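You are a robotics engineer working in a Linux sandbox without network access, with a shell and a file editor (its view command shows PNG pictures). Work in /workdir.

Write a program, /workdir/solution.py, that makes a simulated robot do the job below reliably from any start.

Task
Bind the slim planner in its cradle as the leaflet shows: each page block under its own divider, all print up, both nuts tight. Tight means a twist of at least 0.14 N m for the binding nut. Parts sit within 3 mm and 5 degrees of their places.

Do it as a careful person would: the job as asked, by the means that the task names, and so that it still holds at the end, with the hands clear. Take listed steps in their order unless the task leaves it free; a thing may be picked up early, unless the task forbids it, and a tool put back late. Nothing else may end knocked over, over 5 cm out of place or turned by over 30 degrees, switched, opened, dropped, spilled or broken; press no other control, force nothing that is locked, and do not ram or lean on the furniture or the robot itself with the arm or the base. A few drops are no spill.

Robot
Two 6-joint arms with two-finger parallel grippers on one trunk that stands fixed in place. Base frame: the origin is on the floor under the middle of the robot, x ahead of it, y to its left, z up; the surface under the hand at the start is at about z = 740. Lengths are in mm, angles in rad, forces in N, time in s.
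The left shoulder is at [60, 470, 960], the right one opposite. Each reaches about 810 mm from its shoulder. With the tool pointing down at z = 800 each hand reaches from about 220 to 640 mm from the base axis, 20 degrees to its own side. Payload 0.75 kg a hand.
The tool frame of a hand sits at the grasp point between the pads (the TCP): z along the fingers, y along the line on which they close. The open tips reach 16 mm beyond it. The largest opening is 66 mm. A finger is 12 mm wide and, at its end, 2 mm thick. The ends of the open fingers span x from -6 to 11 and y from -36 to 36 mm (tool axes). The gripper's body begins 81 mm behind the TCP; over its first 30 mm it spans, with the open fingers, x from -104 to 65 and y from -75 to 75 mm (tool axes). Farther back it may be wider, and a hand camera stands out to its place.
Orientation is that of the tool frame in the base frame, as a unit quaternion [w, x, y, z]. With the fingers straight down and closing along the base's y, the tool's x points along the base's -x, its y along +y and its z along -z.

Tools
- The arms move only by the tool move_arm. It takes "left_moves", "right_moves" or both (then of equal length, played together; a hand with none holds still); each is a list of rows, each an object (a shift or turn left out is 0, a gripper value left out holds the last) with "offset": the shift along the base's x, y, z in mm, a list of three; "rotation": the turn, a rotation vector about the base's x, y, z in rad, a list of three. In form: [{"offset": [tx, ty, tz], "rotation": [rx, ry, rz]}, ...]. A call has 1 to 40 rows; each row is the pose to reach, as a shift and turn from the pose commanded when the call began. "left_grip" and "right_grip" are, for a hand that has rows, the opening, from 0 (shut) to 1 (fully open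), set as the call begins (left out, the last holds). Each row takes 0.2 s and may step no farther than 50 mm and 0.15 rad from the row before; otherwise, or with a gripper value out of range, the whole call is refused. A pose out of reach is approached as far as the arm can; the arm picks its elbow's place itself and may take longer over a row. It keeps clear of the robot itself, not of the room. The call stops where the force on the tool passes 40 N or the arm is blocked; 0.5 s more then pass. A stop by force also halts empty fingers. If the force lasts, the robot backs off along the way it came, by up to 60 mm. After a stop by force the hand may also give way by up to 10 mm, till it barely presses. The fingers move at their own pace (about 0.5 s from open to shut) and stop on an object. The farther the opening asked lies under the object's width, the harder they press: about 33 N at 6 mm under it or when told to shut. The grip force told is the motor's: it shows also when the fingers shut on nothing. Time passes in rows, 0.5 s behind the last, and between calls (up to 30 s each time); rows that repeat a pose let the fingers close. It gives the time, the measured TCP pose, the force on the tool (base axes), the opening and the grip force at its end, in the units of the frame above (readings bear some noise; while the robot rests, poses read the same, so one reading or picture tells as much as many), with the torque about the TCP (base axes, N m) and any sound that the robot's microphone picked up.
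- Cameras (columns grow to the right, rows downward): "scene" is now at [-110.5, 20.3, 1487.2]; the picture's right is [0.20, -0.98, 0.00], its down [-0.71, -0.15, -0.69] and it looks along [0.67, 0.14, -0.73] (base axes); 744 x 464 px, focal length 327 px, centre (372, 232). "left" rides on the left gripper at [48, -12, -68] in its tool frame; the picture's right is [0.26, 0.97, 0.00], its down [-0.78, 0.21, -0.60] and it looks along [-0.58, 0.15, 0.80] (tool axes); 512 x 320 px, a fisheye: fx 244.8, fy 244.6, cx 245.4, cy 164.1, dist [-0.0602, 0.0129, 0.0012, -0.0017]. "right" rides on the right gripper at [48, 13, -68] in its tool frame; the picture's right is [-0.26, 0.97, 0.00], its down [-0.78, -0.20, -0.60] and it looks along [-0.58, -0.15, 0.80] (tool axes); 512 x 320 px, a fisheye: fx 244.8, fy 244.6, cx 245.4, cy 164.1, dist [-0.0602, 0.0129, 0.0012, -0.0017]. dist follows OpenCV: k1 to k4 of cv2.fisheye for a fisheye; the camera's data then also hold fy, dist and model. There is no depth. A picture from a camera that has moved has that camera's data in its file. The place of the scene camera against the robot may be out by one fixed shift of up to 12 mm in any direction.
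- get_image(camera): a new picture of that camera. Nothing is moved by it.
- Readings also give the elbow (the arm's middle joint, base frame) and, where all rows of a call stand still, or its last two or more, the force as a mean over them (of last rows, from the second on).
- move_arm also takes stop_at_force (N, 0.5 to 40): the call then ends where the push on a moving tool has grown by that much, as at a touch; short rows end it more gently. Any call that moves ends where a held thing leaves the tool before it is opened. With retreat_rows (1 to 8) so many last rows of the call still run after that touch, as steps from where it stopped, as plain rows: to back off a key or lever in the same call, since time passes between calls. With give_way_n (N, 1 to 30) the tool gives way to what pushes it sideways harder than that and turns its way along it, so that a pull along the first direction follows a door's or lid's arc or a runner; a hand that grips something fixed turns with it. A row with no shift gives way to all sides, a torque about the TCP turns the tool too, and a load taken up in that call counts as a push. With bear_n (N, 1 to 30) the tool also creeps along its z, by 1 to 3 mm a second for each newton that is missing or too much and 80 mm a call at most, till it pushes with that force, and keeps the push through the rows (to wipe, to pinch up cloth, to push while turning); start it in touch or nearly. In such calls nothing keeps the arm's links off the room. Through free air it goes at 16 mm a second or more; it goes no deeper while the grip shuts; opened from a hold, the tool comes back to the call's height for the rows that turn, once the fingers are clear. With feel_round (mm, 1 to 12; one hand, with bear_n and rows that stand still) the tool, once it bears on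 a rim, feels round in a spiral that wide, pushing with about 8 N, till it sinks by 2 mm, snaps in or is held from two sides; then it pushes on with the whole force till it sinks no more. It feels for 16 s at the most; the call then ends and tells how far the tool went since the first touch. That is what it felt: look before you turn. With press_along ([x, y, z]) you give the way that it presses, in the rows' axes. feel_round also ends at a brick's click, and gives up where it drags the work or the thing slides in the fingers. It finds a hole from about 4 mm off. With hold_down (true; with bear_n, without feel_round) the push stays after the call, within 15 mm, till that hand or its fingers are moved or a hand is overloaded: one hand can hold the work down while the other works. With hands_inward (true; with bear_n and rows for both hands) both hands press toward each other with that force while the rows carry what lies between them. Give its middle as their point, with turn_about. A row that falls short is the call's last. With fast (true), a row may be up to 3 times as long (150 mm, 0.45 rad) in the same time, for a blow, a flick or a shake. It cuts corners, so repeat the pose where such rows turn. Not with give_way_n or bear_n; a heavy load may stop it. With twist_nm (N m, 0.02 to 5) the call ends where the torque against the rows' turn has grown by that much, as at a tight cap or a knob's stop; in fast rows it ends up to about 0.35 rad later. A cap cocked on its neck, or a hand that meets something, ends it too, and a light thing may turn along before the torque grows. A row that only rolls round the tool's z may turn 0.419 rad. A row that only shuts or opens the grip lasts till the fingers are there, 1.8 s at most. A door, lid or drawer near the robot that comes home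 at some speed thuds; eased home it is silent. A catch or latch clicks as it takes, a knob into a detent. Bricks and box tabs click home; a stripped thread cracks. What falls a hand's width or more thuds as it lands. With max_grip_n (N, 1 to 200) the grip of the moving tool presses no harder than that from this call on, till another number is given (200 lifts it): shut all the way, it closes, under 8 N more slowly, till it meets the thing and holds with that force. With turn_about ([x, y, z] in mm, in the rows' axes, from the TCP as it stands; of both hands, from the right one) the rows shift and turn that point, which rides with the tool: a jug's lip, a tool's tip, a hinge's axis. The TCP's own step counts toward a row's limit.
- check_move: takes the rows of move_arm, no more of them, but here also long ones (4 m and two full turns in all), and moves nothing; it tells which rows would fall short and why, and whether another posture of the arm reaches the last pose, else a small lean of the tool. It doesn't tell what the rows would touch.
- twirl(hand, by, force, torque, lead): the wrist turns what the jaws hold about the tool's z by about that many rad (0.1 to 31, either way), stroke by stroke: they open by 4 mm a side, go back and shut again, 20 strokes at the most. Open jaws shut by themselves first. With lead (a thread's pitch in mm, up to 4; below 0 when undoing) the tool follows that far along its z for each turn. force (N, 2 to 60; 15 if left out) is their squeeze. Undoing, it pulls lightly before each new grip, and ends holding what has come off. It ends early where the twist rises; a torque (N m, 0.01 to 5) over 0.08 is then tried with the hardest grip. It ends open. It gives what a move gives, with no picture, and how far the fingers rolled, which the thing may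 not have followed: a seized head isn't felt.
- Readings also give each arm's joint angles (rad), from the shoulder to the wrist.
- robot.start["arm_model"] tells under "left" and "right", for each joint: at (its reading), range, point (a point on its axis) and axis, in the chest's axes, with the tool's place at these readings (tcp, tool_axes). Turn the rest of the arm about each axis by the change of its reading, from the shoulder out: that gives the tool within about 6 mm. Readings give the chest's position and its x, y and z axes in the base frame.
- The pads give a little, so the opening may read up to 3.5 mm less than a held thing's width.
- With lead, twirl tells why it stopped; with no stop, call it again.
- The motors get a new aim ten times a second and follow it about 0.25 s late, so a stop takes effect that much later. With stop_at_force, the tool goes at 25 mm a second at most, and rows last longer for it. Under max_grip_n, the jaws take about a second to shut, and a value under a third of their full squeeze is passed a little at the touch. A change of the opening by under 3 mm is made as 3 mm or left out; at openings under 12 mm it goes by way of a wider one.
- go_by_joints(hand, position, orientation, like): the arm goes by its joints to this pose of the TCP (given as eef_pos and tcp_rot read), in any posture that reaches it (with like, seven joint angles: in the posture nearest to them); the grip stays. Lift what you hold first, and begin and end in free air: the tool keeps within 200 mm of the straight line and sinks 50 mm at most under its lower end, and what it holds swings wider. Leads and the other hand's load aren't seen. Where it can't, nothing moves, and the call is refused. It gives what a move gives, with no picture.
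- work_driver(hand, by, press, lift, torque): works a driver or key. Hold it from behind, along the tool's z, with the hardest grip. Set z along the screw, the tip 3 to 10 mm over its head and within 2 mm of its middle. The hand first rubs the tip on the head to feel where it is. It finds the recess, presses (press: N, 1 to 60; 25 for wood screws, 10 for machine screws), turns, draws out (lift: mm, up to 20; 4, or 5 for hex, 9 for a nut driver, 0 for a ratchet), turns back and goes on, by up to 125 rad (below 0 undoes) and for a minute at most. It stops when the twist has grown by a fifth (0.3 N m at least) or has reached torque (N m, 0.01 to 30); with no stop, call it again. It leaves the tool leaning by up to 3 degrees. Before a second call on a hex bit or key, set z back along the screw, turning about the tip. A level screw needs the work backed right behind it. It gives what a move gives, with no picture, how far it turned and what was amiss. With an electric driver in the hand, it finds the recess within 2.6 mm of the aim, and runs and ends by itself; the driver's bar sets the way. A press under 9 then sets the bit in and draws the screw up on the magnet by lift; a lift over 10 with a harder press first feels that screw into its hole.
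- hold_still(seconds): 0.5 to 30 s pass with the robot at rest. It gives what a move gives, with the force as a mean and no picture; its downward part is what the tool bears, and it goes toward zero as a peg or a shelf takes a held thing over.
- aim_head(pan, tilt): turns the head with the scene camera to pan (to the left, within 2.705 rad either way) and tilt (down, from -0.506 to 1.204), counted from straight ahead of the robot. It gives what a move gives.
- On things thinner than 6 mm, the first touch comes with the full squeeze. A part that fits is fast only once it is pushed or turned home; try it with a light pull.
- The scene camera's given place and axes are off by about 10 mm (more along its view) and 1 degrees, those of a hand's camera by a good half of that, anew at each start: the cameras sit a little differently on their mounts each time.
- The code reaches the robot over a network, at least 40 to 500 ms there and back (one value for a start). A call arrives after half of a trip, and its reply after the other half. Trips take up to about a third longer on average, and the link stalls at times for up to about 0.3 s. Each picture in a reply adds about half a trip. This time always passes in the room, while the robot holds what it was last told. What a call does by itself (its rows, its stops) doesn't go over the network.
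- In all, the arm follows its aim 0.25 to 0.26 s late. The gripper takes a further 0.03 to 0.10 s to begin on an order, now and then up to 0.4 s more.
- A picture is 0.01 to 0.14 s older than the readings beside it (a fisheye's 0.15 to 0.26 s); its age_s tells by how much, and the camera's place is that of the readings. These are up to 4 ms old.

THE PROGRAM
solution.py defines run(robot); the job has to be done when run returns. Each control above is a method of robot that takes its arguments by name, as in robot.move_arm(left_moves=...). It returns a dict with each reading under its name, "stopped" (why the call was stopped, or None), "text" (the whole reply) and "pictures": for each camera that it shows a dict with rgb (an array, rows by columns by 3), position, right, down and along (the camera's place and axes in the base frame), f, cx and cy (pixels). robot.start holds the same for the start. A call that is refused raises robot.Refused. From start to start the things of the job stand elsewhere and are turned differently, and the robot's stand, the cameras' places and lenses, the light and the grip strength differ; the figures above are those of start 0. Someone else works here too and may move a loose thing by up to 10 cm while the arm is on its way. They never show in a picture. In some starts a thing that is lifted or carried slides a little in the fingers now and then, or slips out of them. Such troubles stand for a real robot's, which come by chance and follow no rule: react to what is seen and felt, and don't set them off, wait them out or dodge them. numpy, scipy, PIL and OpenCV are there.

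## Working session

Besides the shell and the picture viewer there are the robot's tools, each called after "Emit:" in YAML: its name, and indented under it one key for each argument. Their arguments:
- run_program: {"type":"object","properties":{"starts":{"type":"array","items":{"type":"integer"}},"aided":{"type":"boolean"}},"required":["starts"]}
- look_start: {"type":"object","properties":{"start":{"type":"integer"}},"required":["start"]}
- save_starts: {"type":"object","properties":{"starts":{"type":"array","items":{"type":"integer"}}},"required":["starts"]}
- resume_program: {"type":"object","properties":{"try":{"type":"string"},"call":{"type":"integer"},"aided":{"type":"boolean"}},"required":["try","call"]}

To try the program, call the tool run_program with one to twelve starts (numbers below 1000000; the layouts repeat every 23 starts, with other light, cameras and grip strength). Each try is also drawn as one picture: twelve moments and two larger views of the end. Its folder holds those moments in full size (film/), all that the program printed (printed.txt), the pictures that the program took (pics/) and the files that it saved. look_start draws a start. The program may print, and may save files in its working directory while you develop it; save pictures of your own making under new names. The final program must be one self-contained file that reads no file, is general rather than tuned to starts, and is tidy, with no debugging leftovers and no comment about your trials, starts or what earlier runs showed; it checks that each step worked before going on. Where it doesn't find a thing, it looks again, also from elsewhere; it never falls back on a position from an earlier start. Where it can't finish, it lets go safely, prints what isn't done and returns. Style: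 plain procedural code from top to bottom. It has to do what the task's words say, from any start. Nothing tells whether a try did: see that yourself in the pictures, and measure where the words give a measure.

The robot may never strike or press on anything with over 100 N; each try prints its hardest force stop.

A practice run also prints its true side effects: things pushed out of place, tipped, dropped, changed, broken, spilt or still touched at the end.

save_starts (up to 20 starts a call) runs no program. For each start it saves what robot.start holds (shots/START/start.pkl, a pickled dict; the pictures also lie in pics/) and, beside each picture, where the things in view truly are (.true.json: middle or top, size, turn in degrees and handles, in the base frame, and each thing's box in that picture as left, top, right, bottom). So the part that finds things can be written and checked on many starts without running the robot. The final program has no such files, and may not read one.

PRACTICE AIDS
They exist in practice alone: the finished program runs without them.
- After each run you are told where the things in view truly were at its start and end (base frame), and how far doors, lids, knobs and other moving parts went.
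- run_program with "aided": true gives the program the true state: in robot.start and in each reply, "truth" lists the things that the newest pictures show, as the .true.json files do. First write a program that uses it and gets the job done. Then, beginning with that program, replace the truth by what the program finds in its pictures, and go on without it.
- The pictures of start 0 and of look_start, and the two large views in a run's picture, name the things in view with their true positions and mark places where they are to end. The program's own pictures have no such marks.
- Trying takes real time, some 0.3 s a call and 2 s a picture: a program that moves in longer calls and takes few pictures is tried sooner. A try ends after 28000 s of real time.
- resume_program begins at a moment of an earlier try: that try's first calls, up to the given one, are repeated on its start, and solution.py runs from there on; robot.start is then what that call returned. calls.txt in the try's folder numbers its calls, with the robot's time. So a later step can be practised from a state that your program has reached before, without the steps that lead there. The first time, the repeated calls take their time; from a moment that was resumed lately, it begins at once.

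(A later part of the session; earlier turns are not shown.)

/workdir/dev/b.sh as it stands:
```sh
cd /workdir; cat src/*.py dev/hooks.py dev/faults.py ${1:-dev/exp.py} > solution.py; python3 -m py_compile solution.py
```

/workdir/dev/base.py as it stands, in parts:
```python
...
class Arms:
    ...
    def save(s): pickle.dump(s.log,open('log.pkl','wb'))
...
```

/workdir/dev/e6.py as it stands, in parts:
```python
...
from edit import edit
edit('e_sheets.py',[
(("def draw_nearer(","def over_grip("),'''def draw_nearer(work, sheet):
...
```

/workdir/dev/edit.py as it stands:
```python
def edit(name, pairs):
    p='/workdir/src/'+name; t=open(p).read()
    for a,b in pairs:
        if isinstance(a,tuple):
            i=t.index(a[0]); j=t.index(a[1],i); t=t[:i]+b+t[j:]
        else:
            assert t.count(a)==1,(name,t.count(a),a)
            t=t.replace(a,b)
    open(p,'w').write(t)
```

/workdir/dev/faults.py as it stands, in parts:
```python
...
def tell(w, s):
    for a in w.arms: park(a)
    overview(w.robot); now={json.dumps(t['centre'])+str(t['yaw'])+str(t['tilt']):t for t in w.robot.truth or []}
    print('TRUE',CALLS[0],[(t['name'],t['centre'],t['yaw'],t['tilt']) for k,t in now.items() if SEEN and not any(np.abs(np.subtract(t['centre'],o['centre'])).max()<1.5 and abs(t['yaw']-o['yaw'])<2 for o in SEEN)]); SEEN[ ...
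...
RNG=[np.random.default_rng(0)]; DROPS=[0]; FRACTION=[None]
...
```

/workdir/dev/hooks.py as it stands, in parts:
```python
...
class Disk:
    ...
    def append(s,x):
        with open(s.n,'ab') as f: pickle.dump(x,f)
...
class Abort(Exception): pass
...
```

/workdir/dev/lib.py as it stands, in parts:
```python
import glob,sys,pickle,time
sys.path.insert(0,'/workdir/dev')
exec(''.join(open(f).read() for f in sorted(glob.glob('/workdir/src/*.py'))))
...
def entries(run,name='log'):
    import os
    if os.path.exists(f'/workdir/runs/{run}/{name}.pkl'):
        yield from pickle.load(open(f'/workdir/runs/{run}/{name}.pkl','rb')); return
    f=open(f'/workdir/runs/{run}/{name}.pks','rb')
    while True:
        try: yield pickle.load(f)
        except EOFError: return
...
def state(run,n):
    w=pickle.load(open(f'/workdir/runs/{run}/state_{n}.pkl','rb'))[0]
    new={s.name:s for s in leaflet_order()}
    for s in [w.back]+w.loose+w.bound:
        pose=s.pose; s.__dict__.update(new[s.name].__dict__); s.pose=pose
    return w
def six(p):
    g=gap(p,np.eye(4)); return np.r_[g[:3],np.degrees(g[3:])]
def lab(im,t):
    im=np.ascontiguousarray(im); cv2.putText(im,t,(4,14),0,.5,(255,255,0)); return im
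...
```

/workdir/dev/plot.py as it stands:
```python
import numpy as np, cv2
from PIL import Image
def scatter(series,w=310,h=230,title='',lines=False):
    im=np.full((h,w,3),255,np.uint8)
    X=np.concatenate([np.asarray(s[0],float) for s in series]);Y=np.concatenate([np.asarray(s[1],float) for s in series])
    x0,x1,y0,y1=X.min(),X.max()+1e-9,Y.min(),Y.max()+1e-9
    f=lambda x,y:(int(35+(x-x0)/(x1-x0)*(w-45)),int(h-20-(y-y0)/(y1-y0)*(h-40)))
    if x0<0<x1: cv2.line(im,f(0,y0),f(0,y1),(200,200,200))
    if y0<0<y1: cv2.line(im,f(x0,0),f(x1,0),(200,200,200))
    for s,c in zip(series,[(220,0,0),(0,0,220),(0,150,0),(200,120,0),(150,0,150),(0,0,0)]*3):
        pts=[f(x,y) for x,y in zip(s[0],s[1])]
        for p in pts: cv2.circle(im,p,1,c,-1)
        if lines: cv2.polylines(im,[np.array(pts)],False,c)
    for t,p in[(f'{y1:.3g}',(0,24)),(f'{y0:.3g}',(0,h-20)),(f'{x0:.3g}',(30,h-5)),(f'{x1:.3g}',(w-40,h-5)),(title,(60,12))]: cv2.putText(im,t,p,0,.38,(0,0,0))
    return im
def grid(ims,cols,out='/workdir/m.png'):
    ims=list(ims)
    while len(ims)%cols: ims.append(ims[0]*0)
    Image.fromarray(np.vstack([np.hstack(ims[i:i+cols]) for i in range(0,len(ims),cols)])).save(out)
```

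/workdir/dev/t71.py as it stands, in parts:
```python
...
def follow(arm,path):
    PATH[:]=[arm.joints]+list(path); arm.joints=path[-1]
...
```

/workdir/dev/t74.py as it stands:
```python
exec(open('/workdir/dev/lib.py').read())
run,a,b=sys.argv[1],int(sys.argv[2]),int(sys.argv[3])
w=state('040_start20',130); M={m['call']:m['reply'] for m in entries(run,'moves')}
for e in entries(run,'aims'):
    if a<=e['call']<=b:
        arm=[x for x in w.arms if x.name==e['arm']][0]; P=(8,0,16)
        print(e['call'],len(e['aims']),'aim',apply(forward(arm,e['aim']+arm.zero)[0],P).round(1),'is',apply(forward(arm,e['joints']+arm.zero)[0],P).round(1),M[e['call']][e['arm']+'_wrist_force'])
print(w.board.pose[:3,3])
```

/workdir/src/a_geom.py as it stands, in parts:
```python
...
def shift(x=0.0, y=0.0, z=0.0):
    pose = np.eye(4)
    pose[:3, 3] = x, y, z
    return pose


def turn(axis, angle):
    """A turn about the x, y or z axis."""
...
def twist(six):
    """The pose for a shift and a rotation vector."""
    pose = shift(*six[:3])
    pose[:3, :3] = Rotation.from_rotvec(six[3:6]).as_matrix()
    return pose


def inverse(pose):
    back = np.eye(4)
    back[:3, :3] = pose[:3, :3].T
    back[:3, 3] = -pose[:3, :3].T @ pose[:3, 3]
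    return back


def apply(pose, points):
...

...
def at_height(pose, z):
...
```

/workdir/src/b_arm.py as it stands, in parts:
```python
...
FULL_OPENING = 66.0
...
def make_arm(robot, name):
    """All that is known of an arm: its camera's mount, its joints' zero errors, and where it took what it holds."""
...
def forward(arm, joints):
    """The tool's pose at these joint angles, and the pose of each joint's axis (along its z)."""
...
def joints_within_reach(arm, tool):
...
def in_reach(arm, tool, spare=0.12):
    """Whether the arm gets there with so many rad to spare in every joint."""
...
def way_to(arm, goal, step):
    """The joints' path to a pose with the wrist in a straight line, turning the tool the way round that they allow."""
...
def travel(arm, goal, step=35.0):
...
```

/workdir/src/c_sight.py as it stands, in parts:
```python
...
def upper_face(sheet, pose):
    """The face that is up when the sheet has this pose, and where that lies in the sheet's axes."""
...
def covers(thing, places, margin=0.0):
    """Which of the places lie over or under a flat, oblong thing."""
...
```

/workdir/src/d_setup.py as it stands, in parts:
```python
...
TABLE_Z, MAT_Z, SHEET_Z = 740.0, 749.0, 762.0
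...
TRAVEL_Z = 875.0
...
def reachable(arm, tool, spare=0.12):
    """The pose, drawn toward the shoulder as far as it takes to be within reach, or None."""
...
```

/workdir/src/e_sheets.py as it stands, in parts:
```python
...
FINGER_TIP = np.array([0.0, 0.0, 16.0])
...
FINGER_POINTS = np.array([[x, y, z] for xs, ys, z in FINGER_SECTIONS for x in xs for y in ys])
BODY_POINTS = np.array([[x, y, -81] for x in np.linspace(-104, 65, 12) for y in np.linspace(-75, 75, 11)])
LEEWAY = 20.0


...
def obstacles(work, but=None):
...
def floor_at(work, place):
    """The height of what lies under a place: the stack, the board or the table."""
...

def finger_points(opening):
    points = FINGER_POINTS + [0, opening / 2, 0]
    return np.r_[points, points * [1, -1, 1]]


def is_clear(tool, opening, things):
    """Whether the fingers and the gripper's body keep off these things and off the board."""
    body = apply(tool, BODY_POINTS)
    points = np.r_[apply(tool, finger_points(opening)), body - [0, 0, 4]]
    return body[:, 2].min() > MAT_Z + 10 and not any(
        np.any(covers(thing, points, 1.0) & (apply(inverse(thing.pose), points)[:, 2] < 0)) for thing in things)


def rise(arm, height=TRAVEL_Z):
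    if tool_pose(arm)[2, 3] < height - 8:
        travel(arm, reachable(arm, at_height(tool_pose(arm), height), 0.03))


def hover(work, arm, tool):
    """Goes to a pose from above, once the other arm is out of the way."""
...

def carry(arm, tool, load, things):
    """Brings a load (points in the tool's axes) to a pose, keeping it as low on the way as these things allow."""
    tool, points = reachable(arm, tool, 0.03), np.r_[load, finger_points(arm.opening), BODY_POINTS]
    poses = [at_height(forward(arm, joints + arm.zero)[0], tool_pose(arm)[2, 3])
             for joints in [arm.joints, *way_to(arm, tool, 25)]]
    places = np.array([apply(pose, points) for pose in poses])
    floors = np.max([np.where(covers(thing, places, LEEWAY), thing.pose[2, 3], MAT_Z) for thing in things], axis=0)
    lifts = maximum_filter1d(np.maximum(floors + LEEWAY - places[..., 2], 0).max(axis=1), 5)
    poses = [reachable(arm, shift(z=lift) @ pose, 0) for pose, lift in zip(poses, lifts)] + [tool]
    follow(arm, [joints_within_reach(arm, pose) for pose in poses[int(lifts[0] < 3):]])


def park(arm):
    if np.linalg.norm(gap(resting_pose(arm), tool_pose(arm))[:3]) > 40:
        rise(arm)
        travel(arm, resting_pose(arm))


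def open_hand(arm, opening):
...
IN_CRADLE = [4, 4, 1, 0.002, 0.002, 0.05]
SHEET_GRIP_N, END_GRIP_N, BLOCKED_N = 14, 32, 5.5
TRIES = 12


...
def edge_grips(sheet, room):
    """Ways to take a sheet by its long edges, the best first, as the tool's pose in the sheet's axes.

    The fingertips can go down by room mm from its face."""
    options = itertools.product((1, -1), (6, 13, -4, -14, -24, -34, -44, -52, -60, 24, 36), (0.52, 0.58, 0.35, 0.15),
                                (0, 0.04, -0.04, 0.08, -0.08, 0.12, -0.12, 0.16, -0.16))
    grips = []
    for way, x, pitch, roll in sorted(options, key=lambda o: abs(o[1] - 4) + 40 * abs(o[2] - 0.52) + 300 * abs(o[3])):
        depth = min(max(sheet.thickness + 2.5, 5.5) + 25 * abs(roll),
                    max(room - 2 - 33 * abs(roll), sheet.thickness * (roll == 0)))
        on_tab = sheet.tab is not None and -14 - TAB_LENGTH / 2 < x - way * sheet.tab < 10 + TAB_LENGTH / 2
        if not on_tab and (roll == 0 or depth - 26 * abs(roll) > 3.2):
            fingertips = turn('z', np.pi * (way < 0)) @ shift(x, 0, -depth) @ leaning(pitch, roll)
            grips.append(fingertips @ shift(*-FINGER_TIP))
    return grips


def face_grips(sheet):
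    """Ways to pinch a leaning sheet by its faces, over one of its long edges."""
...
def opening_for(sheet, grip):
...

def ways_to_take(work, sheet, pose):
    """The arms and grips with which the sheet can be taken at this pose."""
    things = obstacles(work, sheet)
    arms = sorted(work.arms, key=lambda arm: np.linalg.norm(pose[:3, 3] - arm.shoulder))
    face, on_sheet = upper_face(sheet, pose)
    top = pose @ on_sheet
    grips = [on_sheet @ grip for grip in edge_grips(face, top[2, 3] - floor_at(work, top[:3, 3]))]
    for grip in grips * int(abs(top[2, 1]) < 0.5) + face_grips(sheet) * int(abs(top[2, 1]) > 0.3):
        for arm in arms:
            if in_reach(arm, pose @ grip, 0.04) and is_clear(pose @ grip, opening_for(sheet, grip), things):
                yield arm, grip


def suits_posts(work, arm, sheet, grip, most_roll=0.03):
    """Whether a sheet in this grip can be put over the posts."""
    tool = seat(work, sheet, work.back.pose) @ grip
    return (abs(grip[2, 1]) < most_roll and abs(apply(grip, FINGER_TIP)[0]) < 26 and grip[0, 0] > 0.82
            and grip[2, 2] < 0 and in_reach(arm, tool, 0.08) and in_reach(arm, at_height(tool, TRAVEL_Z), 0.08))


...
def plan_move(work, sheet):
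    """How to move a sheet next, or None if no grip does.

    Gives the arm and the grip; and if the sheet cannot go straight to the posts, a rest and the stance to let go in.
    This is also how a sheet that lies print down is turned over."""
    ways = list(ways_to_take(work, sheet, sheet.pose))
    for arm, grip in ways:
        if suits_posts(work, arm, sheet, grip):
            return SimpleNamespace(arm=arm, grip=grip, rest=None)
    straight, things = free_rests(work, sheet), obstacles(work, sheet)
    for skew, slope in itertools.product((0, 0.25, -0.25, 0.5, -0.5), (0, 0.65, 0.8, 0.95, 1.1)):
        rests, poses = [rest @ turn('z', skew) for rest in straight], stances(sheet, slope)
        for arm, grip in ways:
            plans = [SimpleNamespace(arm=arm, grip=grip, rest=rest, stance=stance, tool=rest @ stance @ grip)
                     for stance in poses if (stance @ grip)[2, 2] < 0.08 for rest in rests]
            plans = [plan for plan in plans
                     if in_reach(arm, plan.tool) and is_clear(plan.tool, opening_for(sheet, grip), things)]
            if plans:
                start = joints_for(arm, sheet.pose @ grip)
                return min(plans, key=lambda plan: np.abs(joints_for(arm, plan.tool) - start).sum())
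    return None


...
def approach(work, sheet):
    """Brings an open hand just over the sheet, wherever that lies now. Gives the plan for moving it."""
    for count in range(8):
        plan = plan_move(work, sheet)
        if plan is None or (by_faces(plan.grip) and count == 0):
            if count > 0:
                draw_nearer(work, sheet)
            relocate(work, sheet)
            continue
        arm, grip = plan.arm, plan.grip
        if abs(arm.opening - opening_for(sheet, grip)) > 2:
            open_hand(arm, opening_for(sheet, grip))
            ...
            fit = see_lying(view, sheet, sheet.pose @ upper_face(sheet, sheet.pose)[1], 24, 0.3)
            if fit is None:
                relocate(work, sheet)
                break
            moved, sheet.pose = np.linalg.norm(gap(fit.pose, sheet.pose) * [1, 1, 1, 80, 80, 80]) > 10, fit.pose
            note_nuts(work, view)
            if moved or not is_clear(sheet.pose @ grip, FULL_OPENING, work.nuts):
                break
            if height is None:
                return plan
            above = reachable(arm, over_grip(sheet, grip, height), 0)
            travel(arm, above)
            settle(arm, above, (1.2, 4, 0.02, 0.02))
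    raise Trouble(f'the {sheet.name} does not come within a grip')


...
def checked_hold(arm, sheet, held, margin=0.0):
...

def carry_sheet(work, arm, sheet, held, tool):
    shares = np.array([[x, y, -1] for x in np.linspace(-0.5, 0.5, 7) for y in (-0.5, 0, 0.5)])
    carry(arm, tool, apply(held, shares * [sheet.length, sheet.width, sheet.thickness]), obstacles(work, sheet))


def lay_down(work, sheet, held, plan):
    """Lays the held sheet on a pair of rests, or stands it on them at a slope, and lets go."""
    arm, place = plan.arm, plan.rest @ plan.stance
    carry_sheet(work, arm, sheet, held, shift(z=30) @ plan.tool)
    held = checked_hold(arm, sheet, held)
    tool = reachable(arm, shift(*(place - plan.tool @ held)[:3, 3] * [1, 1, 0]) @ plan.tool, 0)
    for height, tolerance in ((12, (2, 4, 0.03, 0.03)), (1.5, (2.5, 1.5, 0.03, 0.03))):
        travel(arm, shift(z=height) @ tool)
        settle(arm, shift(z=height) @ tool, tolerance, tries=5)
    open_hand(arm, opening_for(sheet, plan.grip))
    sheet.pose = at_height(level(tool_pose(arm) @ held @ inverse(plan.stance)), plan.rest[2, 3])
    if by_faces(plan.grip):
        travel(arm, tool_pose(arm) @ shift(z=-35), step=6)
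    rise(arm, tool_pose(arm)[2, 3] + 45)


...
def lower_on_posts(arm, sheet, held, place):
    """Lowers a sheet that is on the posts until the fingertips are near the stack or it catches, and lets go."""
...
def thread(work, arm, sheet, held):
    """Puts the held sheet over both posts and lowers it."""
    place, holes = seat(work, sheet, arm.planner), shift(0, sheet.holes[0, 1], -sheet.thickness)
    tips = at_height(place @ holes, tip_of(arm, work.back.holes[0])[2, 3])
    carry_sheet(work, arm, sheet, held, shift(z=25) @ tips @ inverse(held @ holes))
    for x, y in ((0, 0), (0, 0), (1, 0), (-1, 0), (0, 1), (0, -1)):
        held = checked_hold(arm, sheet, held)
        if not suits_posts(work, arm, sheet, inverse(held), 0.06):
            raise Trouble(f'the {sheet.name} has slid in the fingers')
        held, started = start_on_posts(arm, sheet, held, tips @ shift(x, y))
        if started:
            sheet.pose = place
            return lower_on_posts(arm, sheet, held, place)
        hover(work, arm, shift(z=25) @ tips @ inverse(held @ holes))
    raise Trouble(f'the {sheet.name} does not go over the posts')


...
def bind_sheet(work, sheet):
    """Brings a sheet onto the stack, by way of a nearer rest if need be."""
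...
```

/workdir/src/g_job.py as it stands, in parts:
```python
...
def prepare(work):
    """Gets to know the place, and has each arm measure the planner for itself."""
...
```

```bash
cd /workdir && cat runs/051_start20/trace.txt | cut -c1-200 | head -40; python3 dev/t74.py 051_start20 159 185
```

```text
TRUE 147 []
  [154] relocate [646.32  71.33 764.37  10.64  11.77  85.84]
  [171] settle failed (2.5, 1.2, 0.08, 0.2) [-1.34  0.91 -0.81  1.71  4.31  0.99]
  [175] settle failed (2.5, 1.2, 0.08, 0.2) [-3.57  2.29 -1.48  1.39  1.    1.34]
  [179] settle failed (2.5, 1.2, 0.08, 0.2) [-6.05  2.8  -2.    1.36  1.67  1.29]
  [183] settle failed (2.5, 1.2, 0.08, 0.2) [-7.25  3.5  -4.68  1.19  1.14  0.68]
  [185] draw_nearer 
  [194] relocate [636.04  70.13 764.86   0.     0.   108.37]
  [211] settle failed (2.5, 1.2, 0.08, 0.2) [-0.75 -0.34  0.28  0.56  5.94  0.84]
  [215] settle failed (2.5, 1.2, 0.08, 0.2) [ 0.4  -0.17 -0.55  0.66  7.98  0.68]
  [219] settle failed (2.5, 1.2, 0.08, 0.2) [-0.41  0.38 -0.89  0.79  9.26  1.14]
  [223] settle failed (2.5, 1.2, 0.08, 0.2) [-3.03 -0.69 -0.81  1.21 10.01  1.24]
  [225] draw_nearer 
  [234] relocate [646.03  64.01 764.62   0.     0.   142.26]
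  [246] settle failed (2.5, 1.2, 0.08, 0.2) [-1.44  2.2  -1.11  0.48  1.25  0.42]
  [252] settle failed (2.5, 1.2, 0.08, 0.2) [-0.21  3.73 -0.79  0.97  1.98  1.3 ]
  [256] settle failed (2.5, 1.2, 0.08, 0.2) [ 0.14  9.68 -0.93  0.79  2.37  1.18]
  [258] draw_nearer 
  [267] relocate [629.48  40.94 764.72   2.9  -12.45 152.4 ]
Traceback (most recent call last):
  File "solution.py", line 2000, in run
    try: main(robot)
         ~~~~^^^^^^^
  File "solution.py", line 2115, in main
    p=approach(w,sh); held=take(p.arm,sh,p.grip); lay_down(w,sh,held,p); tell(w,sh)
  File "solution.py", line 2010, in g
    try: r=f(*a,**k)
           ~^^^^^^^^
  File "solution.py", line 1318, in approach
    draw_nearer(work, sheet)
    ~~~~~~~~~~~^^^^^^^^^^^^^
  File "solution.py", line 2010, in g
    try: r=f(*a,**k)
           ~^^^^^^^^
  File "solution.py", line 1302, in draw_nearer
    raise Trouble(f'no hand reaches the {sheet.name}')
<run_path>.Trouble: no hand reaches the blue block
END calls 267 rss 127 cpu 10 wall 238 recoveries 0
159 6 aim [693.7 122.5 763.9] is [689.4 125.6 752.2] [-3.8, 1.6, 2.0]
160 2 aim [693.7 117.8 798.2] is [685.1 124.8 757.6] [7.1, -3.9, -4.5]
161 2 aim [689.1 121.7 775.6] is [682.4 124.6 752. ] [7.8, -3.7, -1.7]
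162 2 aim [687.4 118.1 797.4] is [677.5 126.1 754.6] [4.1, -1.7, -3.6]
163 2 aim [683. 122. 775.] is [677.8 126.1 752.5] [8.3, -4.0, -1.1]
164 2 aim [682.6 121.6 776.5] is [676.4 126.1 752. ] [-2.2, 1.2, 1.2]
165 2 aim [681.1 118.7 796.5] is [671.2 127.4 754. ] [-1.7, 1.0, -3.4]
166 2 aim [677.2 122.4 774.8] is [672.1 125.4 753.6] [8.6, -4.9, -0.6]
167 2 aim [676.3 122.9 776.1] is [669.3 126.1 751.5] [-3.1, 1.1, 0.2]
168 2 aim [674.3 119.4 794.4] is [667.7 126.2 757.5] [11.7, -5.7, -3.7]
169 2 aim [667.4 121.6 770.3] is [665.8 126.7 752.1] [5.5, -1.2, 1.5]
170 2 aim [670.8 122.3 775.7] is [665.  127.2 752.2] [-4.3, 2.8, 0.9]
171 2 aim [670.  122.6 775.8] is [664.7 127.2 752.4] [1.3, -0.3, -0.4]
172 2 aim [668.4 119.7 793.8] is [662.  126.7 758.8] [11.5, -4.4, -2.7]
173 2 aim [661.6 122.1 770.8] is [661.2 126.8 755.5] [11.0, -4.2, 1.6]
174 2 aim [659.8 120.8 769.5] is [661.1 127.8 754.6] [11.3, -4.0, 2.8]
175 2 aim [659.3 119.1 769.8] is [661.2 127.9 754.7] [9.0, -2.0, 2.9]
176 2 aim [657.1 114.3 774.7] is [658.9 128.4 755.4] [4.4, 2.5, 1.7]
177 2 aim [653.8 115.1 774.6] is [656.6 129.7 755.9] [2.7, 3.1, 2.7]
178 2 aim [654.  115.2 773.7] is [657.4 127.6 757.4] [10.6, -1.5, 2.0]
179 2 aim [651.7 116.6 770. ] is [656.5 128.2 756.8] [12.6, -0.9, 3.1]
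180 2 aim [649.5 114.6 774.6] is [652.7 130.1 757.8] [0.7, 5.0, 3.8]
181 2 aim [648.  115.6 773.4] is [653.2 129.9 757.3] [11.1, -1.7, 1.3]
182 2 aim [643.8 118.1 768. ] is [651.2 129.9 758.8] [10.3, -2.4, 3.9]
183 2 aim [644.2 117.8 768.9] is [650.  129.6 759.6] [9.0, -0.7, 5.6]
184 3 aim [660.3 128.1 772.8] is [653.7 129.7 761.3] [-9.2, 4.7, 2.4]
185 5 aim [660.4 126.2 903.8] is [653.9 130.1 863.9] [-1.8, 1.0, -3.0]
[528.08   4.29 749.49]
```

```bash
cd /workdir && cat > dev/t75.py <<'E'
exec(open('/workdir/dev/lib.py').read())
w=state('040_start20',448); sh=w.loose[0]
for nm,z,r in (('on rests',764.7,0),('leaning back',764,.24),('on mat',756.5,0)):
  print(nm)
  for x in (625,635,645,655,665):
    row=''
    for yaw in (70,80,90,100,110,125,145):
      for y in (40,60,80,100):
        sh.pose=shift(x,y,z)@turn('z',np.radians(yaw))@turn('x',r)
        g=next(ways_to_take(w,sh,sh.pose),None); row+='.' if g is None else g[0].name[0] if g[1][0,0]*g[1][2,0]*np.sign(g[1][0,0])>0 else g[0].name[0].upper()
      row+=' '
    print(x,row)
E
python3 dev/t75.py > o0.txt; python3 - <<'E'
import sys; sys.path.insert(0,'/workdir/dev')
from edit import edit
edit('e_sheets.py',[("""    options = itertools.product((1, -1), (6, 13, -4, -14, -24, -34, -44, -52, -60, 24, 36), (0.52, 0.58, 0.35, 0.15),
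                                (0, 0.04, -0.04, 0.08, -0.08, 0.12, -0.12, 0.16, -0.16))
""","""    options = [*itertools.product((6, 13, -4, -14, -24, -34, -44, -52, -60, 24, 36), (0.52, 0.58, 0.35, 0.15)),
               *itertools.product((14, 34, 46, 60), (-0.5, -0.7))]
    options = [(way, x, pitch, roll) for way in (1, -1) for x, pitch in options
               for roll in (0, 0.04, -0.04, 0.08, -0.08, 0.12, -0.12, 0.16, -0.16)]
""")])
E
python3 dev/t75.py > o1.txt; paste o0.txt o1.txt
```

```text
on rests	on rests
625 .... .... .lll llll llll llll .lll 	625 .... .... .lll llll llll llll .LlL 
635 .... .... ..ll llll llll llll .lll 	635 .... .... ..ll llll llll llll .LLL 
645 .... .... ...l llll llll llll .lll 	645 .... .... ...l llll llll llll LLLL 
655 .... .... .... ...l llll llll llll 	655 .... .... .... ..Ll llll llll LlLL 
665 .... .... .... ...l llll llll llll 	665 .... .... .... ..Ll llll llll LlLL 
leaning back	leaning back
625 .... .... .... ...l l.ll llll llll 	625 .... .... .... ..Ll lLll llll lLll 
635 .... .... .... .... .lll llll l.ll 	635 .... .... .... .... .lll llll lLll 
645 .... .... .... .... ..ll llll l.ll 	645 .... .... .... .... .Lll llll LLll 
655 .... .... .... .... ...l llll ..ll 	655 .... .... .... .... ..Ll llll LLll 
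665 .... .... .... .... .... llll .lll 	665 .... .... .... .... ...L llll Llll 
on mat	on mat
625 .... .... .... .lll llll llll .... 	625 .... .... .... .lll llll llll .LLL 
635 .... .... .... ..ll llll llll .... 	635 .... .... .... .Lll llll llll .LLL 
645 .... .... .... .... llll llll .... 	645 .... .... .... ...L llll llll ..LL 
655 .... .... .... .... .l.l llll .... 	655 .... .... .... .... Ll.l llll ..LL 
665 .... .... .... .... ...l llll .... 	665 .... .... .... .... ...l llll L.LL 
```

```bash
cd /workdir && python3 - <<'E'
import sys; sys.path.insert(0,'/workdir/dev')
from edit import edit
edit('e_sheets.py',[(("    options = [*itertools.product((6, 13","    grips = []"),"""    options = itertools.product((1, -1), (6, 13, -4, -14, -24, -34, -44, -52, -60, 24, 36), (0.52, 0.58, 0.35, 0.15),
                                (0, 0.04, -0.04, 0.08, -0.08, 0.12, -0.12, 0.16, -0.16))
"""),("for count in range(8):\n        plan","for count in range(6):\n        plan")])
E
cat > dev/drops.py <<'E'
def main(robot):
    WALL[0]=1700; MAXFAIL[0]=99
    arms = [make_arm(robot, name) for name in ('left', 'right')]
    w = SimpleNamespace(robot=robot, arms=arms, bound=[], nuts=[], left=[])
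    RNG[0]=np.random.default_rng(int(abs(arms[0].joints.sum())*1e6))
    prepare(w)
    global recover; _rec=recover
    def recover(w,t):
        _rec(w,t); tell(w,None)
        if FAILS[0]-base[0]>5: raise Abort('too many')
    base=[0]; tell(w,None)
    for sh in list(w.loose):
        DROPS[0]=1; base[0]=FAILS[0]; bind_sheet(w,sh)
E
sh dev/b.sh dev/drops.py
```

```text
(no output)
```

Emit:
run_program:
  starts: [101,102]
  aided: true

```text
start 101: the program ran to its end; ended at 611 s after 351 calls; force stops 0; side effects: none; picture: runs/052_start101/film.png
truly, at the start (base frame, mm): page block middle [480.0, -206.0, 760.0], turned -90.0 degrees; tab divider middle [480.0, 300.0, 758.0], turned -90.0 degrees; page block middle [621.0, 270.0, 760.0], turned 0.0 degrees; tab divider middle [480.0, -120.0, 758.0], turned -90.0 degrees; page block middle [480.0, 214.0, 760.0], turned -90.0 degrees; tab divider middle [480.0, -300.0, 758.0], turned -90.0 degrees; page block middle [621.0, 80.0, 760.0], turned 0.0 degrees; tab divider middle [480.0, 120.0, 758.0], turned -90.0 degrees; planner front cover middle [625.0, -110.0, 758.0], turned 0.0 degrees; binding nut middle [645.0, -298.0, 754.0], turned 48.0 degrees; binding nut middle [528.0, -362.0, 754.0], turned -156.0 degrees; planner back cover middle [485.0, 0.0, 788.0], turned -90.0 degrees; binding board middle [525.0, 0.0, 753.0], turned -90.0 degrees
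truly, at the end (base frame, mm): page block middle [485.0, 4.0, 769.0], turned -90.0 degrees; tab divider middle [480.0, 59.0, 760.0], turned -91.0 degrees; page block middle [621.0, 270.0, 760.0], turned 0.0 degrees; tab divider middle [480.0, -119.0, 758.0], turned -90.0 degrees; page block middle [480.0, 214.0, 760.0], turned -90.0 degrees; tab divider middle [480.0, -300.0, 758.0], turned -90.0 degrees; page block middle [621.0, 80.0, 760.0], turned 0.0 degrees; tab divider middle [480.0, 120.0, 758.0], turned -90.0 degrees; planner front cover middle [625.0, -110.0, 758.0], turned 0.0 degrees; binding nut middle [645.0, -298.0, 754.0], turned 48.0 degrees; binding nut middle [528.0, -362.0, 754.0], turned -156.0 degrees; caddy middle [335.0, -730.0, 757.0], turned -90.0 degrees; burnisher middle [185.0, -690.0, 752.0], turned -86.0 degrees
.
.
.
.
.
.
TRUE 351 []
ABORT too many
END calls 351 rss 209 cpu 39 wall 638 recoveries 7

start 102: the program ran to its end; ended at 473 s after 353 calls; force stops 0; side effects: none; picture: runs/052_start102/film.png
truly, at the start (base frame, mm): page block middle [480.0, -207.0, 760.0], turned -90.0 degrees; tab divider middle [480.0, 299.0, 758.0], turned -90.0 degrees; page block middle [622.0, 270.0, 760.0], turned 0.0 degrees; tab divider middle [480.0, -121.0, 758.0], turned -90.0 degrees; page block middle [480.0, 213.0, 760.0], turned -90.0 degrees; tab divider middle [480.0, -301.0, 758.0], turned -90.0 degrees; page block middle [622.0, 80.0, 760.0], turned 0.0 degrees; tab divider middle [480.0, 119.0, 758.0], turned -90.0 degrees; planner front cover middle [625.0, -110.0, 758.0], turned 0.0 degrees; binding nut middle [587.0, -226.0, 754.0], turned -59.0 degrees; binding nut middle [514.0, -360.0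, 754.0], turned 106.0 degrees; planner back cover middle [485.0, 0.0, 788.0], turned -90.0 degrees; binding board middle [525.0, 0.0, 753.0], turned -90.0 degrees
truly, at the end (base frame, mm): page block middle [485.0, 5.0, 769.0], turned -90.0 degrees; tab divider middle [477.0, 56.0, 762.0], turned -91.0 degrees; page block middle [622.0, 270.0, 760.0], turned 0.0 degrees; tab divider middle [479.0, -118.0, 758.0], turned -92.0 degrees; page block middle [480.0, 214.0, 760.0], turned -90.0 degrees; tab divider middle [480.0, -300.0, 758.0], turned -90.0 degrees; page block middle [622.0, 80.0, 760.0], turned 0.0 degrees; tab divider middle [480.0, 120.0, 758.0], turned -90.0 degrees; planner front cover middle [625.0, -110.0, 758.0], turned 0.0 degrees; binding nut middle [587.0, -226.0, 754.0], turned -59.0 degrees; binding nut middle [514.0, -360.0, 754.0], turned 106.0 degrees; caddy middle [335.0, -730.0, 757.0], turned -90.0 degrees; burnisher middle [185.0, -690.0, 752.0], turned -86.0 degrees
.
.
.
.
.
.
TRUE 353 []
ABORT too many
END calls 353 rss 210 cpu 43 wall 537 recoveries 7
```

```bash
cd /workdir && for s in 101 102; do cut -c1-190 runs/052_start$s/trace.txt | head -34; done; ls runs/052_start101/pics | grep png | awk -F_ '$1>190' | head -14 | tr '\n' ' '
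```

```text
  [121] see_planner [-0.32  0.33  1.    0.    0.    0.01]
  [130] see_planner [-0.25 -0.55  0.77  0.    0.    0.02]
TRUE 134 []
STATE 134 (258s) pink block
  [142] approach right at [ 480. -209.  763.    0.    0.   -0.] tip [  6.   0. -10.] faces False rest None
  [149] DROP pink block at [ 483. -116.  799.   -1.    0.   -0.]
[150] Trying again: injected drop.
TRUE 158 [('page block', [483.0, -112.0, 762.0], -90.0, 0)]
  [176] relocate [ 483.07 -114.7   765.01    0.      0.     -0.24]
  [184] approach right at [ 483. -115.  765.    0.    0.   -0.] tip [  6.   0. -10.] faces False rest (array([ 480., -210.,   -0.]), array([0., 0., 0., 0., 0., 0.]))
  [189]  slid [-0.1  1.1  1.2 -2.  -1.1 -0.8] open 50.5
  [196] lay_down 
  [203] approach right at [ 481. -209.  763.    0.    0.   -1.] tip [  6.   0. -10.] faces False rest None
  [224] start_on_posts True [-1.1 -1.2 -8.1 -1.5  0.4 -0.2]
STATE 242 (446s) pink divider
  [250] approach left at [481. 301. 759.   0.   0.  -0.] tip [ 6.  0. -6.] faces False rest None
  [256] DROP pink divider at [483.  48. 832.   0.   0.  -0.]
[257] Trying again: injected drop.
TRUE 265 [('page block', [485.0, 4.0, 769.0], -90.0, 0), ('tab divider', [480.0, 59.0, 760.0], -91.0, 20)]
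  [283] relocate [480.58  60.36 758.8  -19.58   0.15  -1.03]
[283] Trying again: no hand reaches the pink divider.
TRUE 291 []
  [298] relocate [480.55  60.5  759.06 -19.73   0.21  -1.05]
[298] Trying again: no hand reaches the pink divider.
TRUE 306 []
  [313] relocate [480.38  60.59 758.93 -19.45  -0.19  -1.14]
[313] Trying again: no hand reaches the pink divider.
TRUE 321 []
  [328] relocate [480.3   60.3  758.38 -19.88   0.31  -1.04]
[328] Trying again: no hand reaches the pink divider.
TRUE 336 []
  [343] relocate [480.61  60.57 758.73 -19.57   0.52  -0.96]
[343] Trying again: no hand reaches the pink divider.
TRUE 351 []
  [121] see_planner [-0.03  0.14  0.86  0.    0.    0.04]
  [130] see_planner [ 0.01 -0.09  0.64  0.    0.   -0.08]
TRUE 134 []
STATE 134 (220s) pink block
  [142] approach right at [ 483. -204.  765.    0.    0.    0.] tip [  6.   0. -10.] faces False rest None
  [148] DROP pink block at [485. -89. 814.  -1.   0.   0.]
[149] Trying again: injected drop.
TRUE 157 [('page block', [483.0, -88.0, 760.0], -91.0, 16), ('tab divider', [479.0, -118.0, 764.0], -91.0, 16)]
  [175] relocate [484.83 -84.39 763.72 -16.22  -0.16  -0.55]
  [185] approach right at [485. -84. 764. -17.   0.  -0.] tip [ 6.  0. -8.] faces False rest (array([ 482., -204.,    0.]), array([0., 0., 0., 0., 0., 0.]))
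  [194]  slid [ 0.3  1.2  2.6 -4.2  0.3 -0.3] open 50.3
  [201] lay_down 
  [209] approach right at [ 483. -205.  765.    0.    0.   -1.] tip [  6.   0. -10.] faces False rest None
  [214]  slid [ 0.7  2.   0.6 -1.2 -0.4 -0. ] open 50.3
  [226] start_on_posts True [-0.5 -1.3 -7.7 -0.4 -0.2 -0.1]
STATE 243 (391s) pink divider
  [251] approach left at [480. 306. 760.   0.   0.   0.] tip [ 6.  0. -6.] faces False rest None
  [258] DROP pink divider at [484.  54. 836.  -0.  -0.   1.]
[259] Trying again: injected drop.
TRUE 267 [('page block', [485.0, 5.0, 769.0], -90.0, 0), ('tab divider', [477.0, 56.0, 762.0], -91.0, 24), ('tab divider', [479.0, -118.0, 758.0], -92.0, 0)]
  [285] relocate [478.92  62.29 761.52 -24.3    0.15  -0.56]
[285] Trying again: no hand reaches the pink divider.
TRUE 293 []
  [300] relocate [478.64  62.3  761.39 -24.18   0.05  -0.61]
[300] Trying again: no hand reaches the pink divider.
TRUE 308 []
  [315] relocate [478.85  62.37 761.34 -24.38   0.15  -0.59]
[315] Trying again: no hand reaches the pink divider.
TRUE 323 []
  [330] relocate [478.84  62.33 761.52 -24.35   0.11  -0.58]
[330] Trying again: no hand reaches the pink divider.
TRUE 338 []
  [345] relocate [478.65  62.17 761.42 -24.15   0.06  -0.54]
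[345] Trying again: no hand reaches the pink divider.
194_right.png 200_right.png 204_scene.png 209_right.png 212_right.png 218_right.png 223_right.png 226_right.png 234_right.png 238_right.png 247_right.png 250_right.png 258_right.png 261_right.png 
```

```bash
cd /workdir && cat > dev/views.py <<'E'
exec(open('/workdir/dev/lib.py').read())
ims=[]
for spec in sys.argv[1:]:
    run,a,b=spec.split(':')
    for e in entries(run):
        if int(a)<=e['call']<=int(b): ims.append(lab(cv2.resize(np.uint8(e['pic']['rgb']),(512,320)),f"{run} {e['call']}"))
ims=ims[:9]
while len(ims)%3: ims.append(ims[0]*0)
Image.fromarray(np.vstack([np.hstack(ims[i:i+3]) for i in range(0,len(ims),3)])).save('/workdir/m.png')
E
python3 dev/views.py 052_start101:280:283 052_start102:282:285 052_start102:172:175
```

```text
(no output)
```

View /workdir/m.png

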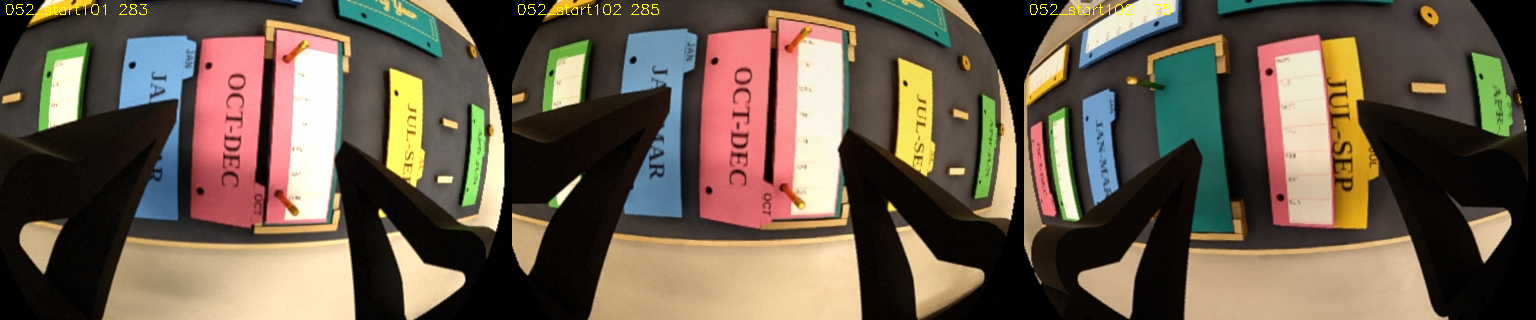

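```bash
cd /workdir && diff src_bak_041/f_nuts.py src/f_nuts.py; cp src_bak_041/f_nuts.py src/f_nuts.py; cat > dev/e7.py <<'E'
import sys; sys.path.insert(0,'dev')
from edit import edit
edit('e_sheets.py',[
("LEEWAY = 20.0\n",""),
(("def carry(arm","def park("),""),
(("def finger_points(","def rise("),'''def finger_points(opening):
    points = FINGER_POINTS + [0, opening / 2, 0]
    return np.r_[points, points * [1, -1, 1]]


def is_clear(tool, opening, things, margin=1.0):
    """Whether the fingers and the gripper's body keep off these things and off the board."""
    body = apply(tool, BODY_POINTS)
    points = np.r_[apply(tool, finger_points(opening)), body - [0, 0, 4]]
    return body[:, 2].min() > MAT_Z + 10 and not any(
        np.any(covers(thing, points, margin) & (apply(inverse(thing.pose), points)[:, 2] < 0)) for thing in things)


'''),
("SHEET_GRIP_N, END_GRIP_N, BLOCKED_N = 14, 32, 5.5\n","SHEET_GRIP_N, END_GRIP_N, BLOCKED_N = 14, 32, 5.5\nLEEWAY, TIGHT_PLAY = 20.0, 6.0\n"),
(("def ways_to_take(","def suits_posts("),'''def ways_to_take(work, sheet, pose, tight=False):
    """The arms and grips with which the sheet can be taken at this pose.

    With tight, the fingers are barely open and may brush what lies next to it."""
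    things = obstacles(work, sheet)
    arms = sorted(work.arms, key=lambda arm: np.linalg.norm(pose[:3, 3] - arm.shoulder))
    face, on_sheet = upper_face(sheet, pose)
    top = pose @ on_sheet
    grips = [on_sheet @ grip for grip in edge_grips(face, top[2, 3] - floor_at(work, top[:3, 3]))]
    for grip in grips * int(abs(top[2, 1]) < 0.5) + face_grips(sheet) * int(abs(top[2, 1]) > 0.3 and not tight):
        opening, margin = (sheet.width + TIGHT_PLAY, -7.0) if tight else (opening_for(sheet, grip), 1.0)
        for arm in arms:
            if in_reach(arm, pose @ grip, 0.04) and is_clear(pose @ grip, opening, things, margin):
                yield arm, grip


'''),
("    ways = list(ways_to_take(work, sheet, sheet.pose))\n","    ways = list(ways_to_take(work, sheet, sheet.pose)) or list(ways_to_take(work, sheet, sheet.pose, tight=True))\n"),
("""            if height is None:
                return plan
""","""            if height is None:
                if not is_clear(sheet.pose @ grip, FULL_OPENING, obstacles(work, sheet), 0):
                    open_hand(arm, sheet.width + TIGHT_PLAY)
                return plan
"""),
(("def carry_sheet(","def lay_down("),'''def carry(work, arm, sheet, held, tool):
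    """Brings the held sheet to a pose from above, so high that it clears all things while the hand turns."""
    shares = np.array([[x, y, -1] for x in np.linspace(-0.5, 0.5, 7) for y in (-0.5, 0, 0.5)])
    points = np.r_[apply(held, shares * [sheet.length, sheet.width, sheet.thickness]), BODY_POINTS]
    rise(arm)
    tool = reachable(arm, tool, 0.03)
    poses = [at_height(forward(arm, joints + arm.zero)[0], TRAVEL_Z) for joints in [arm.joints, *way_to(arm, tool, 25)]]
    places = np.array([apply(pose, points) for pose in poses])
    floors = np.max([np.where(covers(thing, places, LEEWAY), thing.pose[2, 3], MAT_Z)
                     for thing in obstacles(work, sheet)], axis=0)
    lifts = maximum_filter1d(np.maximum(floors + LEEWAY - places[..., 2], 0).max(axis=1), 5)
    poses = [reachable(arm, shift(z=lift) @ pose, 0) for pose, lift in zip(poses, lifts)]
    follow(arm, [joints_within_reach(arm, pose) for pose in poses[int(lifts[0] < 3):]])
    travel(arm, tool)


'''),
("    carry_sheet(work, arm, sheet, held, shift(z=30) @ plan.tool)\n","    carry(work, arm, sheet, held, shift(z=35) @ plan.tool)\n"),
("    carry_sheet(work, arm, sheet, held, shift(z=25) @ tips @ inverse(held @ holes))\n",""),
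("""        held = checked_hold(arm, sheet, held)
        if not suits_posts""","""        hover(work, arm, shift(z=25) @ tips @ inverse(held @ holes))
        held = checked_hold(arm, sheet, held)
        if not suits_posts"""),
("""            return lower_on_posts(arm, sheet, held, place)
        hover(work, arm, shift(z=25) @ tips @ inverse(held @ holes))
""","""            return lower_on_posts(arm, sheet, held, place)
"""),
])
E
python3 dev/e7.py; diff <(sed -n '/^def thread/,/^def shows_on/p' src/e_sheets.py) <(sed -n '/^def thread/,/^def shows_on/p' src_bak_041/e_sheets.py); cat > dev/t76.py <<'E'
exec(open('/workdir/dev/lib.py').read())
for run,st,p in (('052_start101',242,[480.58,60.36,758.8,-19.58,0.15,-1.03]),('052_start102',243,[478.92,62.29,761.52,-24.3,0.15,-0.56])):
    w=state(run,st); sh=w.loose[0]; sh.pose=twist(np.r_[p[:3],np.radians(p[3:])]); things=obstacles(w,sh)
    G=edge_grips(sh,9.8)
    for m in range(1,-12,-1):
        ok=[g for g in G if any(in_reach(a,sh.pose@g,.04) for a in w.arms) and is_clear(sh.pose@g,57,things,m)]
        print(m,len(ok),[(apply(g,FINGER_TIP)[[0,2]].round().tolist(),round(g[2,1],2)) for g in ok[:2]])
    pl=plan_move(w,sh); print(pl and (pl.arm.name,apply(pl.grip,FINGER_TIP),pl.grip[2,1],pl.rest is None))
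E
python3 dev/t76.py
```

```text
152c152
<             hover(work, arm, shift(z=20) @ tool)
---
>             carry(arm, shift(z=20) @ tool, apply(held, NUT_RADIUS * SPOKES), things)
185c185,188
<         hover(work, arm, shift(z=30) @ touch @ inverse(held))
---
>         if (x, y) == (0, 0):
>             carry(arm, shift(z=30) @ touch @ inverse(held), apply(held, NUT_RADIUS * SPOKES), obstacles(work))
>         else:
>             hover(work, arm, shift(z=30) @ touch @ inverse(held))
1 0 []
0 0 []
-1 0 []
-2 0 []
-3 0 []
-4 0 []
-5 0 []
-6 0 []
-7 0 []
-8 0 []
-9 8 [([6.0, -6.0], np.float64(0.0)), ([-6.0, -6.0], np.float64(0.0))]
-10 30 [([6.0, -6.0], np.float64(0.0)), ([-6.0, -6.0], np.float64(0.0))]
-11 32 [([6.0, -6.0], np.float64(0.0)), ([-6.0, -6.0], np.float64(0.0))]
None
1 0 []
0 0 []
-1 0 []
-2 0 []
-3 0 []
-4 0 []
-5 0 []
-6 0 []
-7 0 []
-8 0 []
-9 0 []
-10 0 []
-11 0 []
None
```

```bash
cd /workdir && cat > dev/t76.py <<'E'
exec(open('/workdir/dev/lib.py').read())
for run,st,p in (('052_start101',242,[480.58,60.36,758.8,-19.58,0.15,-1.03]),('052_start102',243,[478.92,62.29,761.52,-24.3,0.15,-0.56])):
    w=state(run,st); sh=w.loose[0]; sh.pose=twist(np.r_[p[:3],np.radians(p[3:])]); things=obstacles(w,sh)
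    print(six(w.back.pose),[ (s.name,s.pose[:3,3].round(1)) for s in w.loose if s.name=='blue divider'])
    G=edge_grips(sh,9.8)
    for g in G:
        if abs(abs(apply(g,FINGER_TIP)[0])-6)>.1 or g[0,0]<0: continue
        t=sh.pose@g; pts=np.r_[apply(t,finger_points(57)),apply(t,BODY_POINTS)-[0,0,4]]; bad=[]
        for i,th in enumerate(things):
            q=apply(inverse(th.pose),pts); d=np.min([th.length/2-abs(q[:,0]),th.width/2-abs(q[:,1]),-q[:,2]],axis=0)
            if d.max()>0: bad.append((i,int(d.argmax()),round(d.max(),1),pts[d.argmax()].round().tolist()))
        print(round(g[2,0],2),round(g[2,1],2),[in_reach(a,t,.04) for a in w.arms],round(pts[48:,2].min()),bad)
E
python3 dev/t76.py | sed 's/np.float64//g; s/np.//g'| cut -c1-220
```

```text
[485.53  -2.57 766.07   0.     0.    -0.2 ] [('blue divider', array([481. , 121.3, 758.2]))]
0.5 0.0 [True_, False] 755 [(0, 0, (6.3), [483.0, 31.0, 762.0]), (1, 1, (3.2), [483.0, 28.0, 763.0]), (27, 33, (3.5), [485.0, 95.0, 751.0])]
0.55 0.0 [True_, False] 747 [(0, 1, (6.4), [483.0, 28.0, 763.0]), (1, 1, (3.2), [483.0, 28.0, 763.0]), (27, 37, (4.7), [466.0, 103.0, 753.0])]
0.34 0.0 [True_, False] 777 [(0, 0, (6.2), [483.0, 31.0, 762.0]), (1, 1, (3.0), [483.0, 28.0, 763.0]), (27, 35, (4.0), [494.0, 96.0, 754.0])]
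0.5 -0.04 [True_, False] 757 [(0, 1, (8.4), [483.0, 28.0, 761.0]), (1, 7, (4.4), [476.0, 26.0, 769.0]), (27, 33, (3.3), [485.0, 95.0, 752.0])]
0.5 0.04 [True_, False] 751 [(0, 0, (6.3), [483.0, 31.0, 762.0]), (1, 1, (3.1), [483.0, 28.0, 763.0]), (27, 37, (6.2), [467.0, 103.0, 752.0])]
0.55 -0.04 [True_, False] 749 [(0, 1, (8.6), [483.0, 28.0, 760.0]), (1, 7, (5.0), [475.0, 26.0, 768.0]), (27, 37, (3.9), [466.0, 102.0, 754.0])]
0.55 0.04 [True_, False] 743 [(0, 0, (6.4), [484.0, 31.0, 762.0]), (1, 1, (3.2), [483.0, 28.0, 763.0]), (27, 37, (7.4), [466.0, 102.0, 751.0])]
0.15 0.0 [True_, False] 800 [(0, 0, (6.0), [483.0, 31.0, 763.0]), (1, 1, (2.8), [483.0, 29.0, 764.0]), (27, 35, (3.8), [497.0, 96.0, 753.0])]
0.34 -0.04 [True_, False] 779 [(0, 1, (8.0), [483.0, 28.0, 761.0]), (1, 1, (3.7), [483.0, 28.0, 761.0]), (27, 35, (3.4), [494.0, 96.0, 755.0])]
0.34 0.04 [True_, False] 772 [(0, 0, (6.1), [483.0, 31.0, 762.0]), (1, 1, (2.9), [483.0, 29.0, 763.0]), (27, 35, (4.1), [494.0, 96.0, 752.0])]
0.15 -0.04 [True_, False] 803 [(0, 1, (7.4), [483.0, 28.0, 762.0]), (1, 1, (3.5), [483.0, 28.0, 762.0]), (27, 35, (3.5), [497.0, 95.0, 753.0])]
0.15 0.04 [True_, False] 795 [(0, 0, (5.9), [483.0, 32.0, 763.0]), (1, 1, (2.7), [483.0, 29.0, 764.0]), (27, 35, (3.4), [497.0, 95.0, 750.0])]
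[486.8    2.57 767.22   0.     0.     0.22] [('blue divider', array([481.2, 126.1, 759.4]))]
0.5 0.0 [True_, False] 751 [(0, 0, (3.3), [482.0, 33.0, 767.0]), (1, 1, (5.9), [482.0, 31.0, 768.0]), (27, 37, (5.5), [465.0, 105.0, 754.0])]
0.55 0.0 [True_, False] 744 [(0, 0, (3.5), [482.0, 33.0, 767.0]), (1, 1, (5.9), [482.0, 31.0, 768.0]), (27, 37, (6.7), [464.0, 104.0, 753.0])]
0.34 0.0 [True_, False] 772 [(0, 0, (2.9), [482.0, 34.0, 767.0]), (1, 1, (5.7), [482.0, 31.0, 769.0]), (27, 37, (2.6), [468.0, 106.0, 757.0])]
0.5 -0.04 [True_, False] 754 [(0, 0, (5.3), [482.0, 33.0, 765.0]), (1, 1, (6.7), [482.0, 30.0, 766.0]), (27, 37, (4.6), [465.0, 104.0, 755.0])]
0.5 0.04 [False, False] 747 [(0, 0, (3.2), [482.0, 33.0, 767.0]), (1, 1, (5.8), [482.0, 31.0, 768.0]), (27, 37, (7.4), [465.0, 104.0, 751.0])]
0.55 -0.04 [True_, False] 746 [(0, 0, (5.5), [482.0, 33.0, 765.0]), (1, 1, (6.8), [482.0, 30.0, 766.0]), (27, 37, (5.8), [464.0, 104.0, 754.0])]
0.55 0.04 [False_, False] 740 [(0, 0, (3.3), [482.0, 33.0, 767.0]), (1, 1, (5.9), [482.0, 31.0, 768.0]), (27, 37, (6.9), [464.0, 103.0, 750.0])]
0.15 0.0 [True_, False] 795 [(0, 0, (2.4), [482.0, 34.0, 768.0]), (1, 1, (5.2), [482.0, 31.0, 769.0]), (27, 35, (0.3), [495.0, 97.0, 752.0])]
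0.34 -0.04 [True_, False] 775 [(0, 0, (4.9), [482.0, 33.0, 765.0]), (1, 1, (6.5), [482.0, 30.0, 766.0]), (27, 37, (1.6), [468.0, 105.0, 758.0])]
0.34 0.04 [True_, False] 768 [(0, 0, (2.8), [482.0, 34.0, 767.0]), (1, 1, (5.4), [482.0, 31.0, 769.0]), (27, 37, (5.3), [468.0, 105.0, 754.0])]
0.15 -0.04 [True_, False] 798 [(0, 0, (4.3), [482.0, 33.0, 766.0]), (1, 1, (6.3), [482.0, 30.0, 767.0]), (27, 35, (0.1), [495.0, 97.0, 753.0])]
0.15 0.04 [True_, False] 790 [(0, 0, (2.3), [482.0, 34.0, 768.0]), (1, 1, (4.9), [482.0, 31.0, 769.0]), (27, 37, (2.5), [472.0, 107.0, 757.0])]
```

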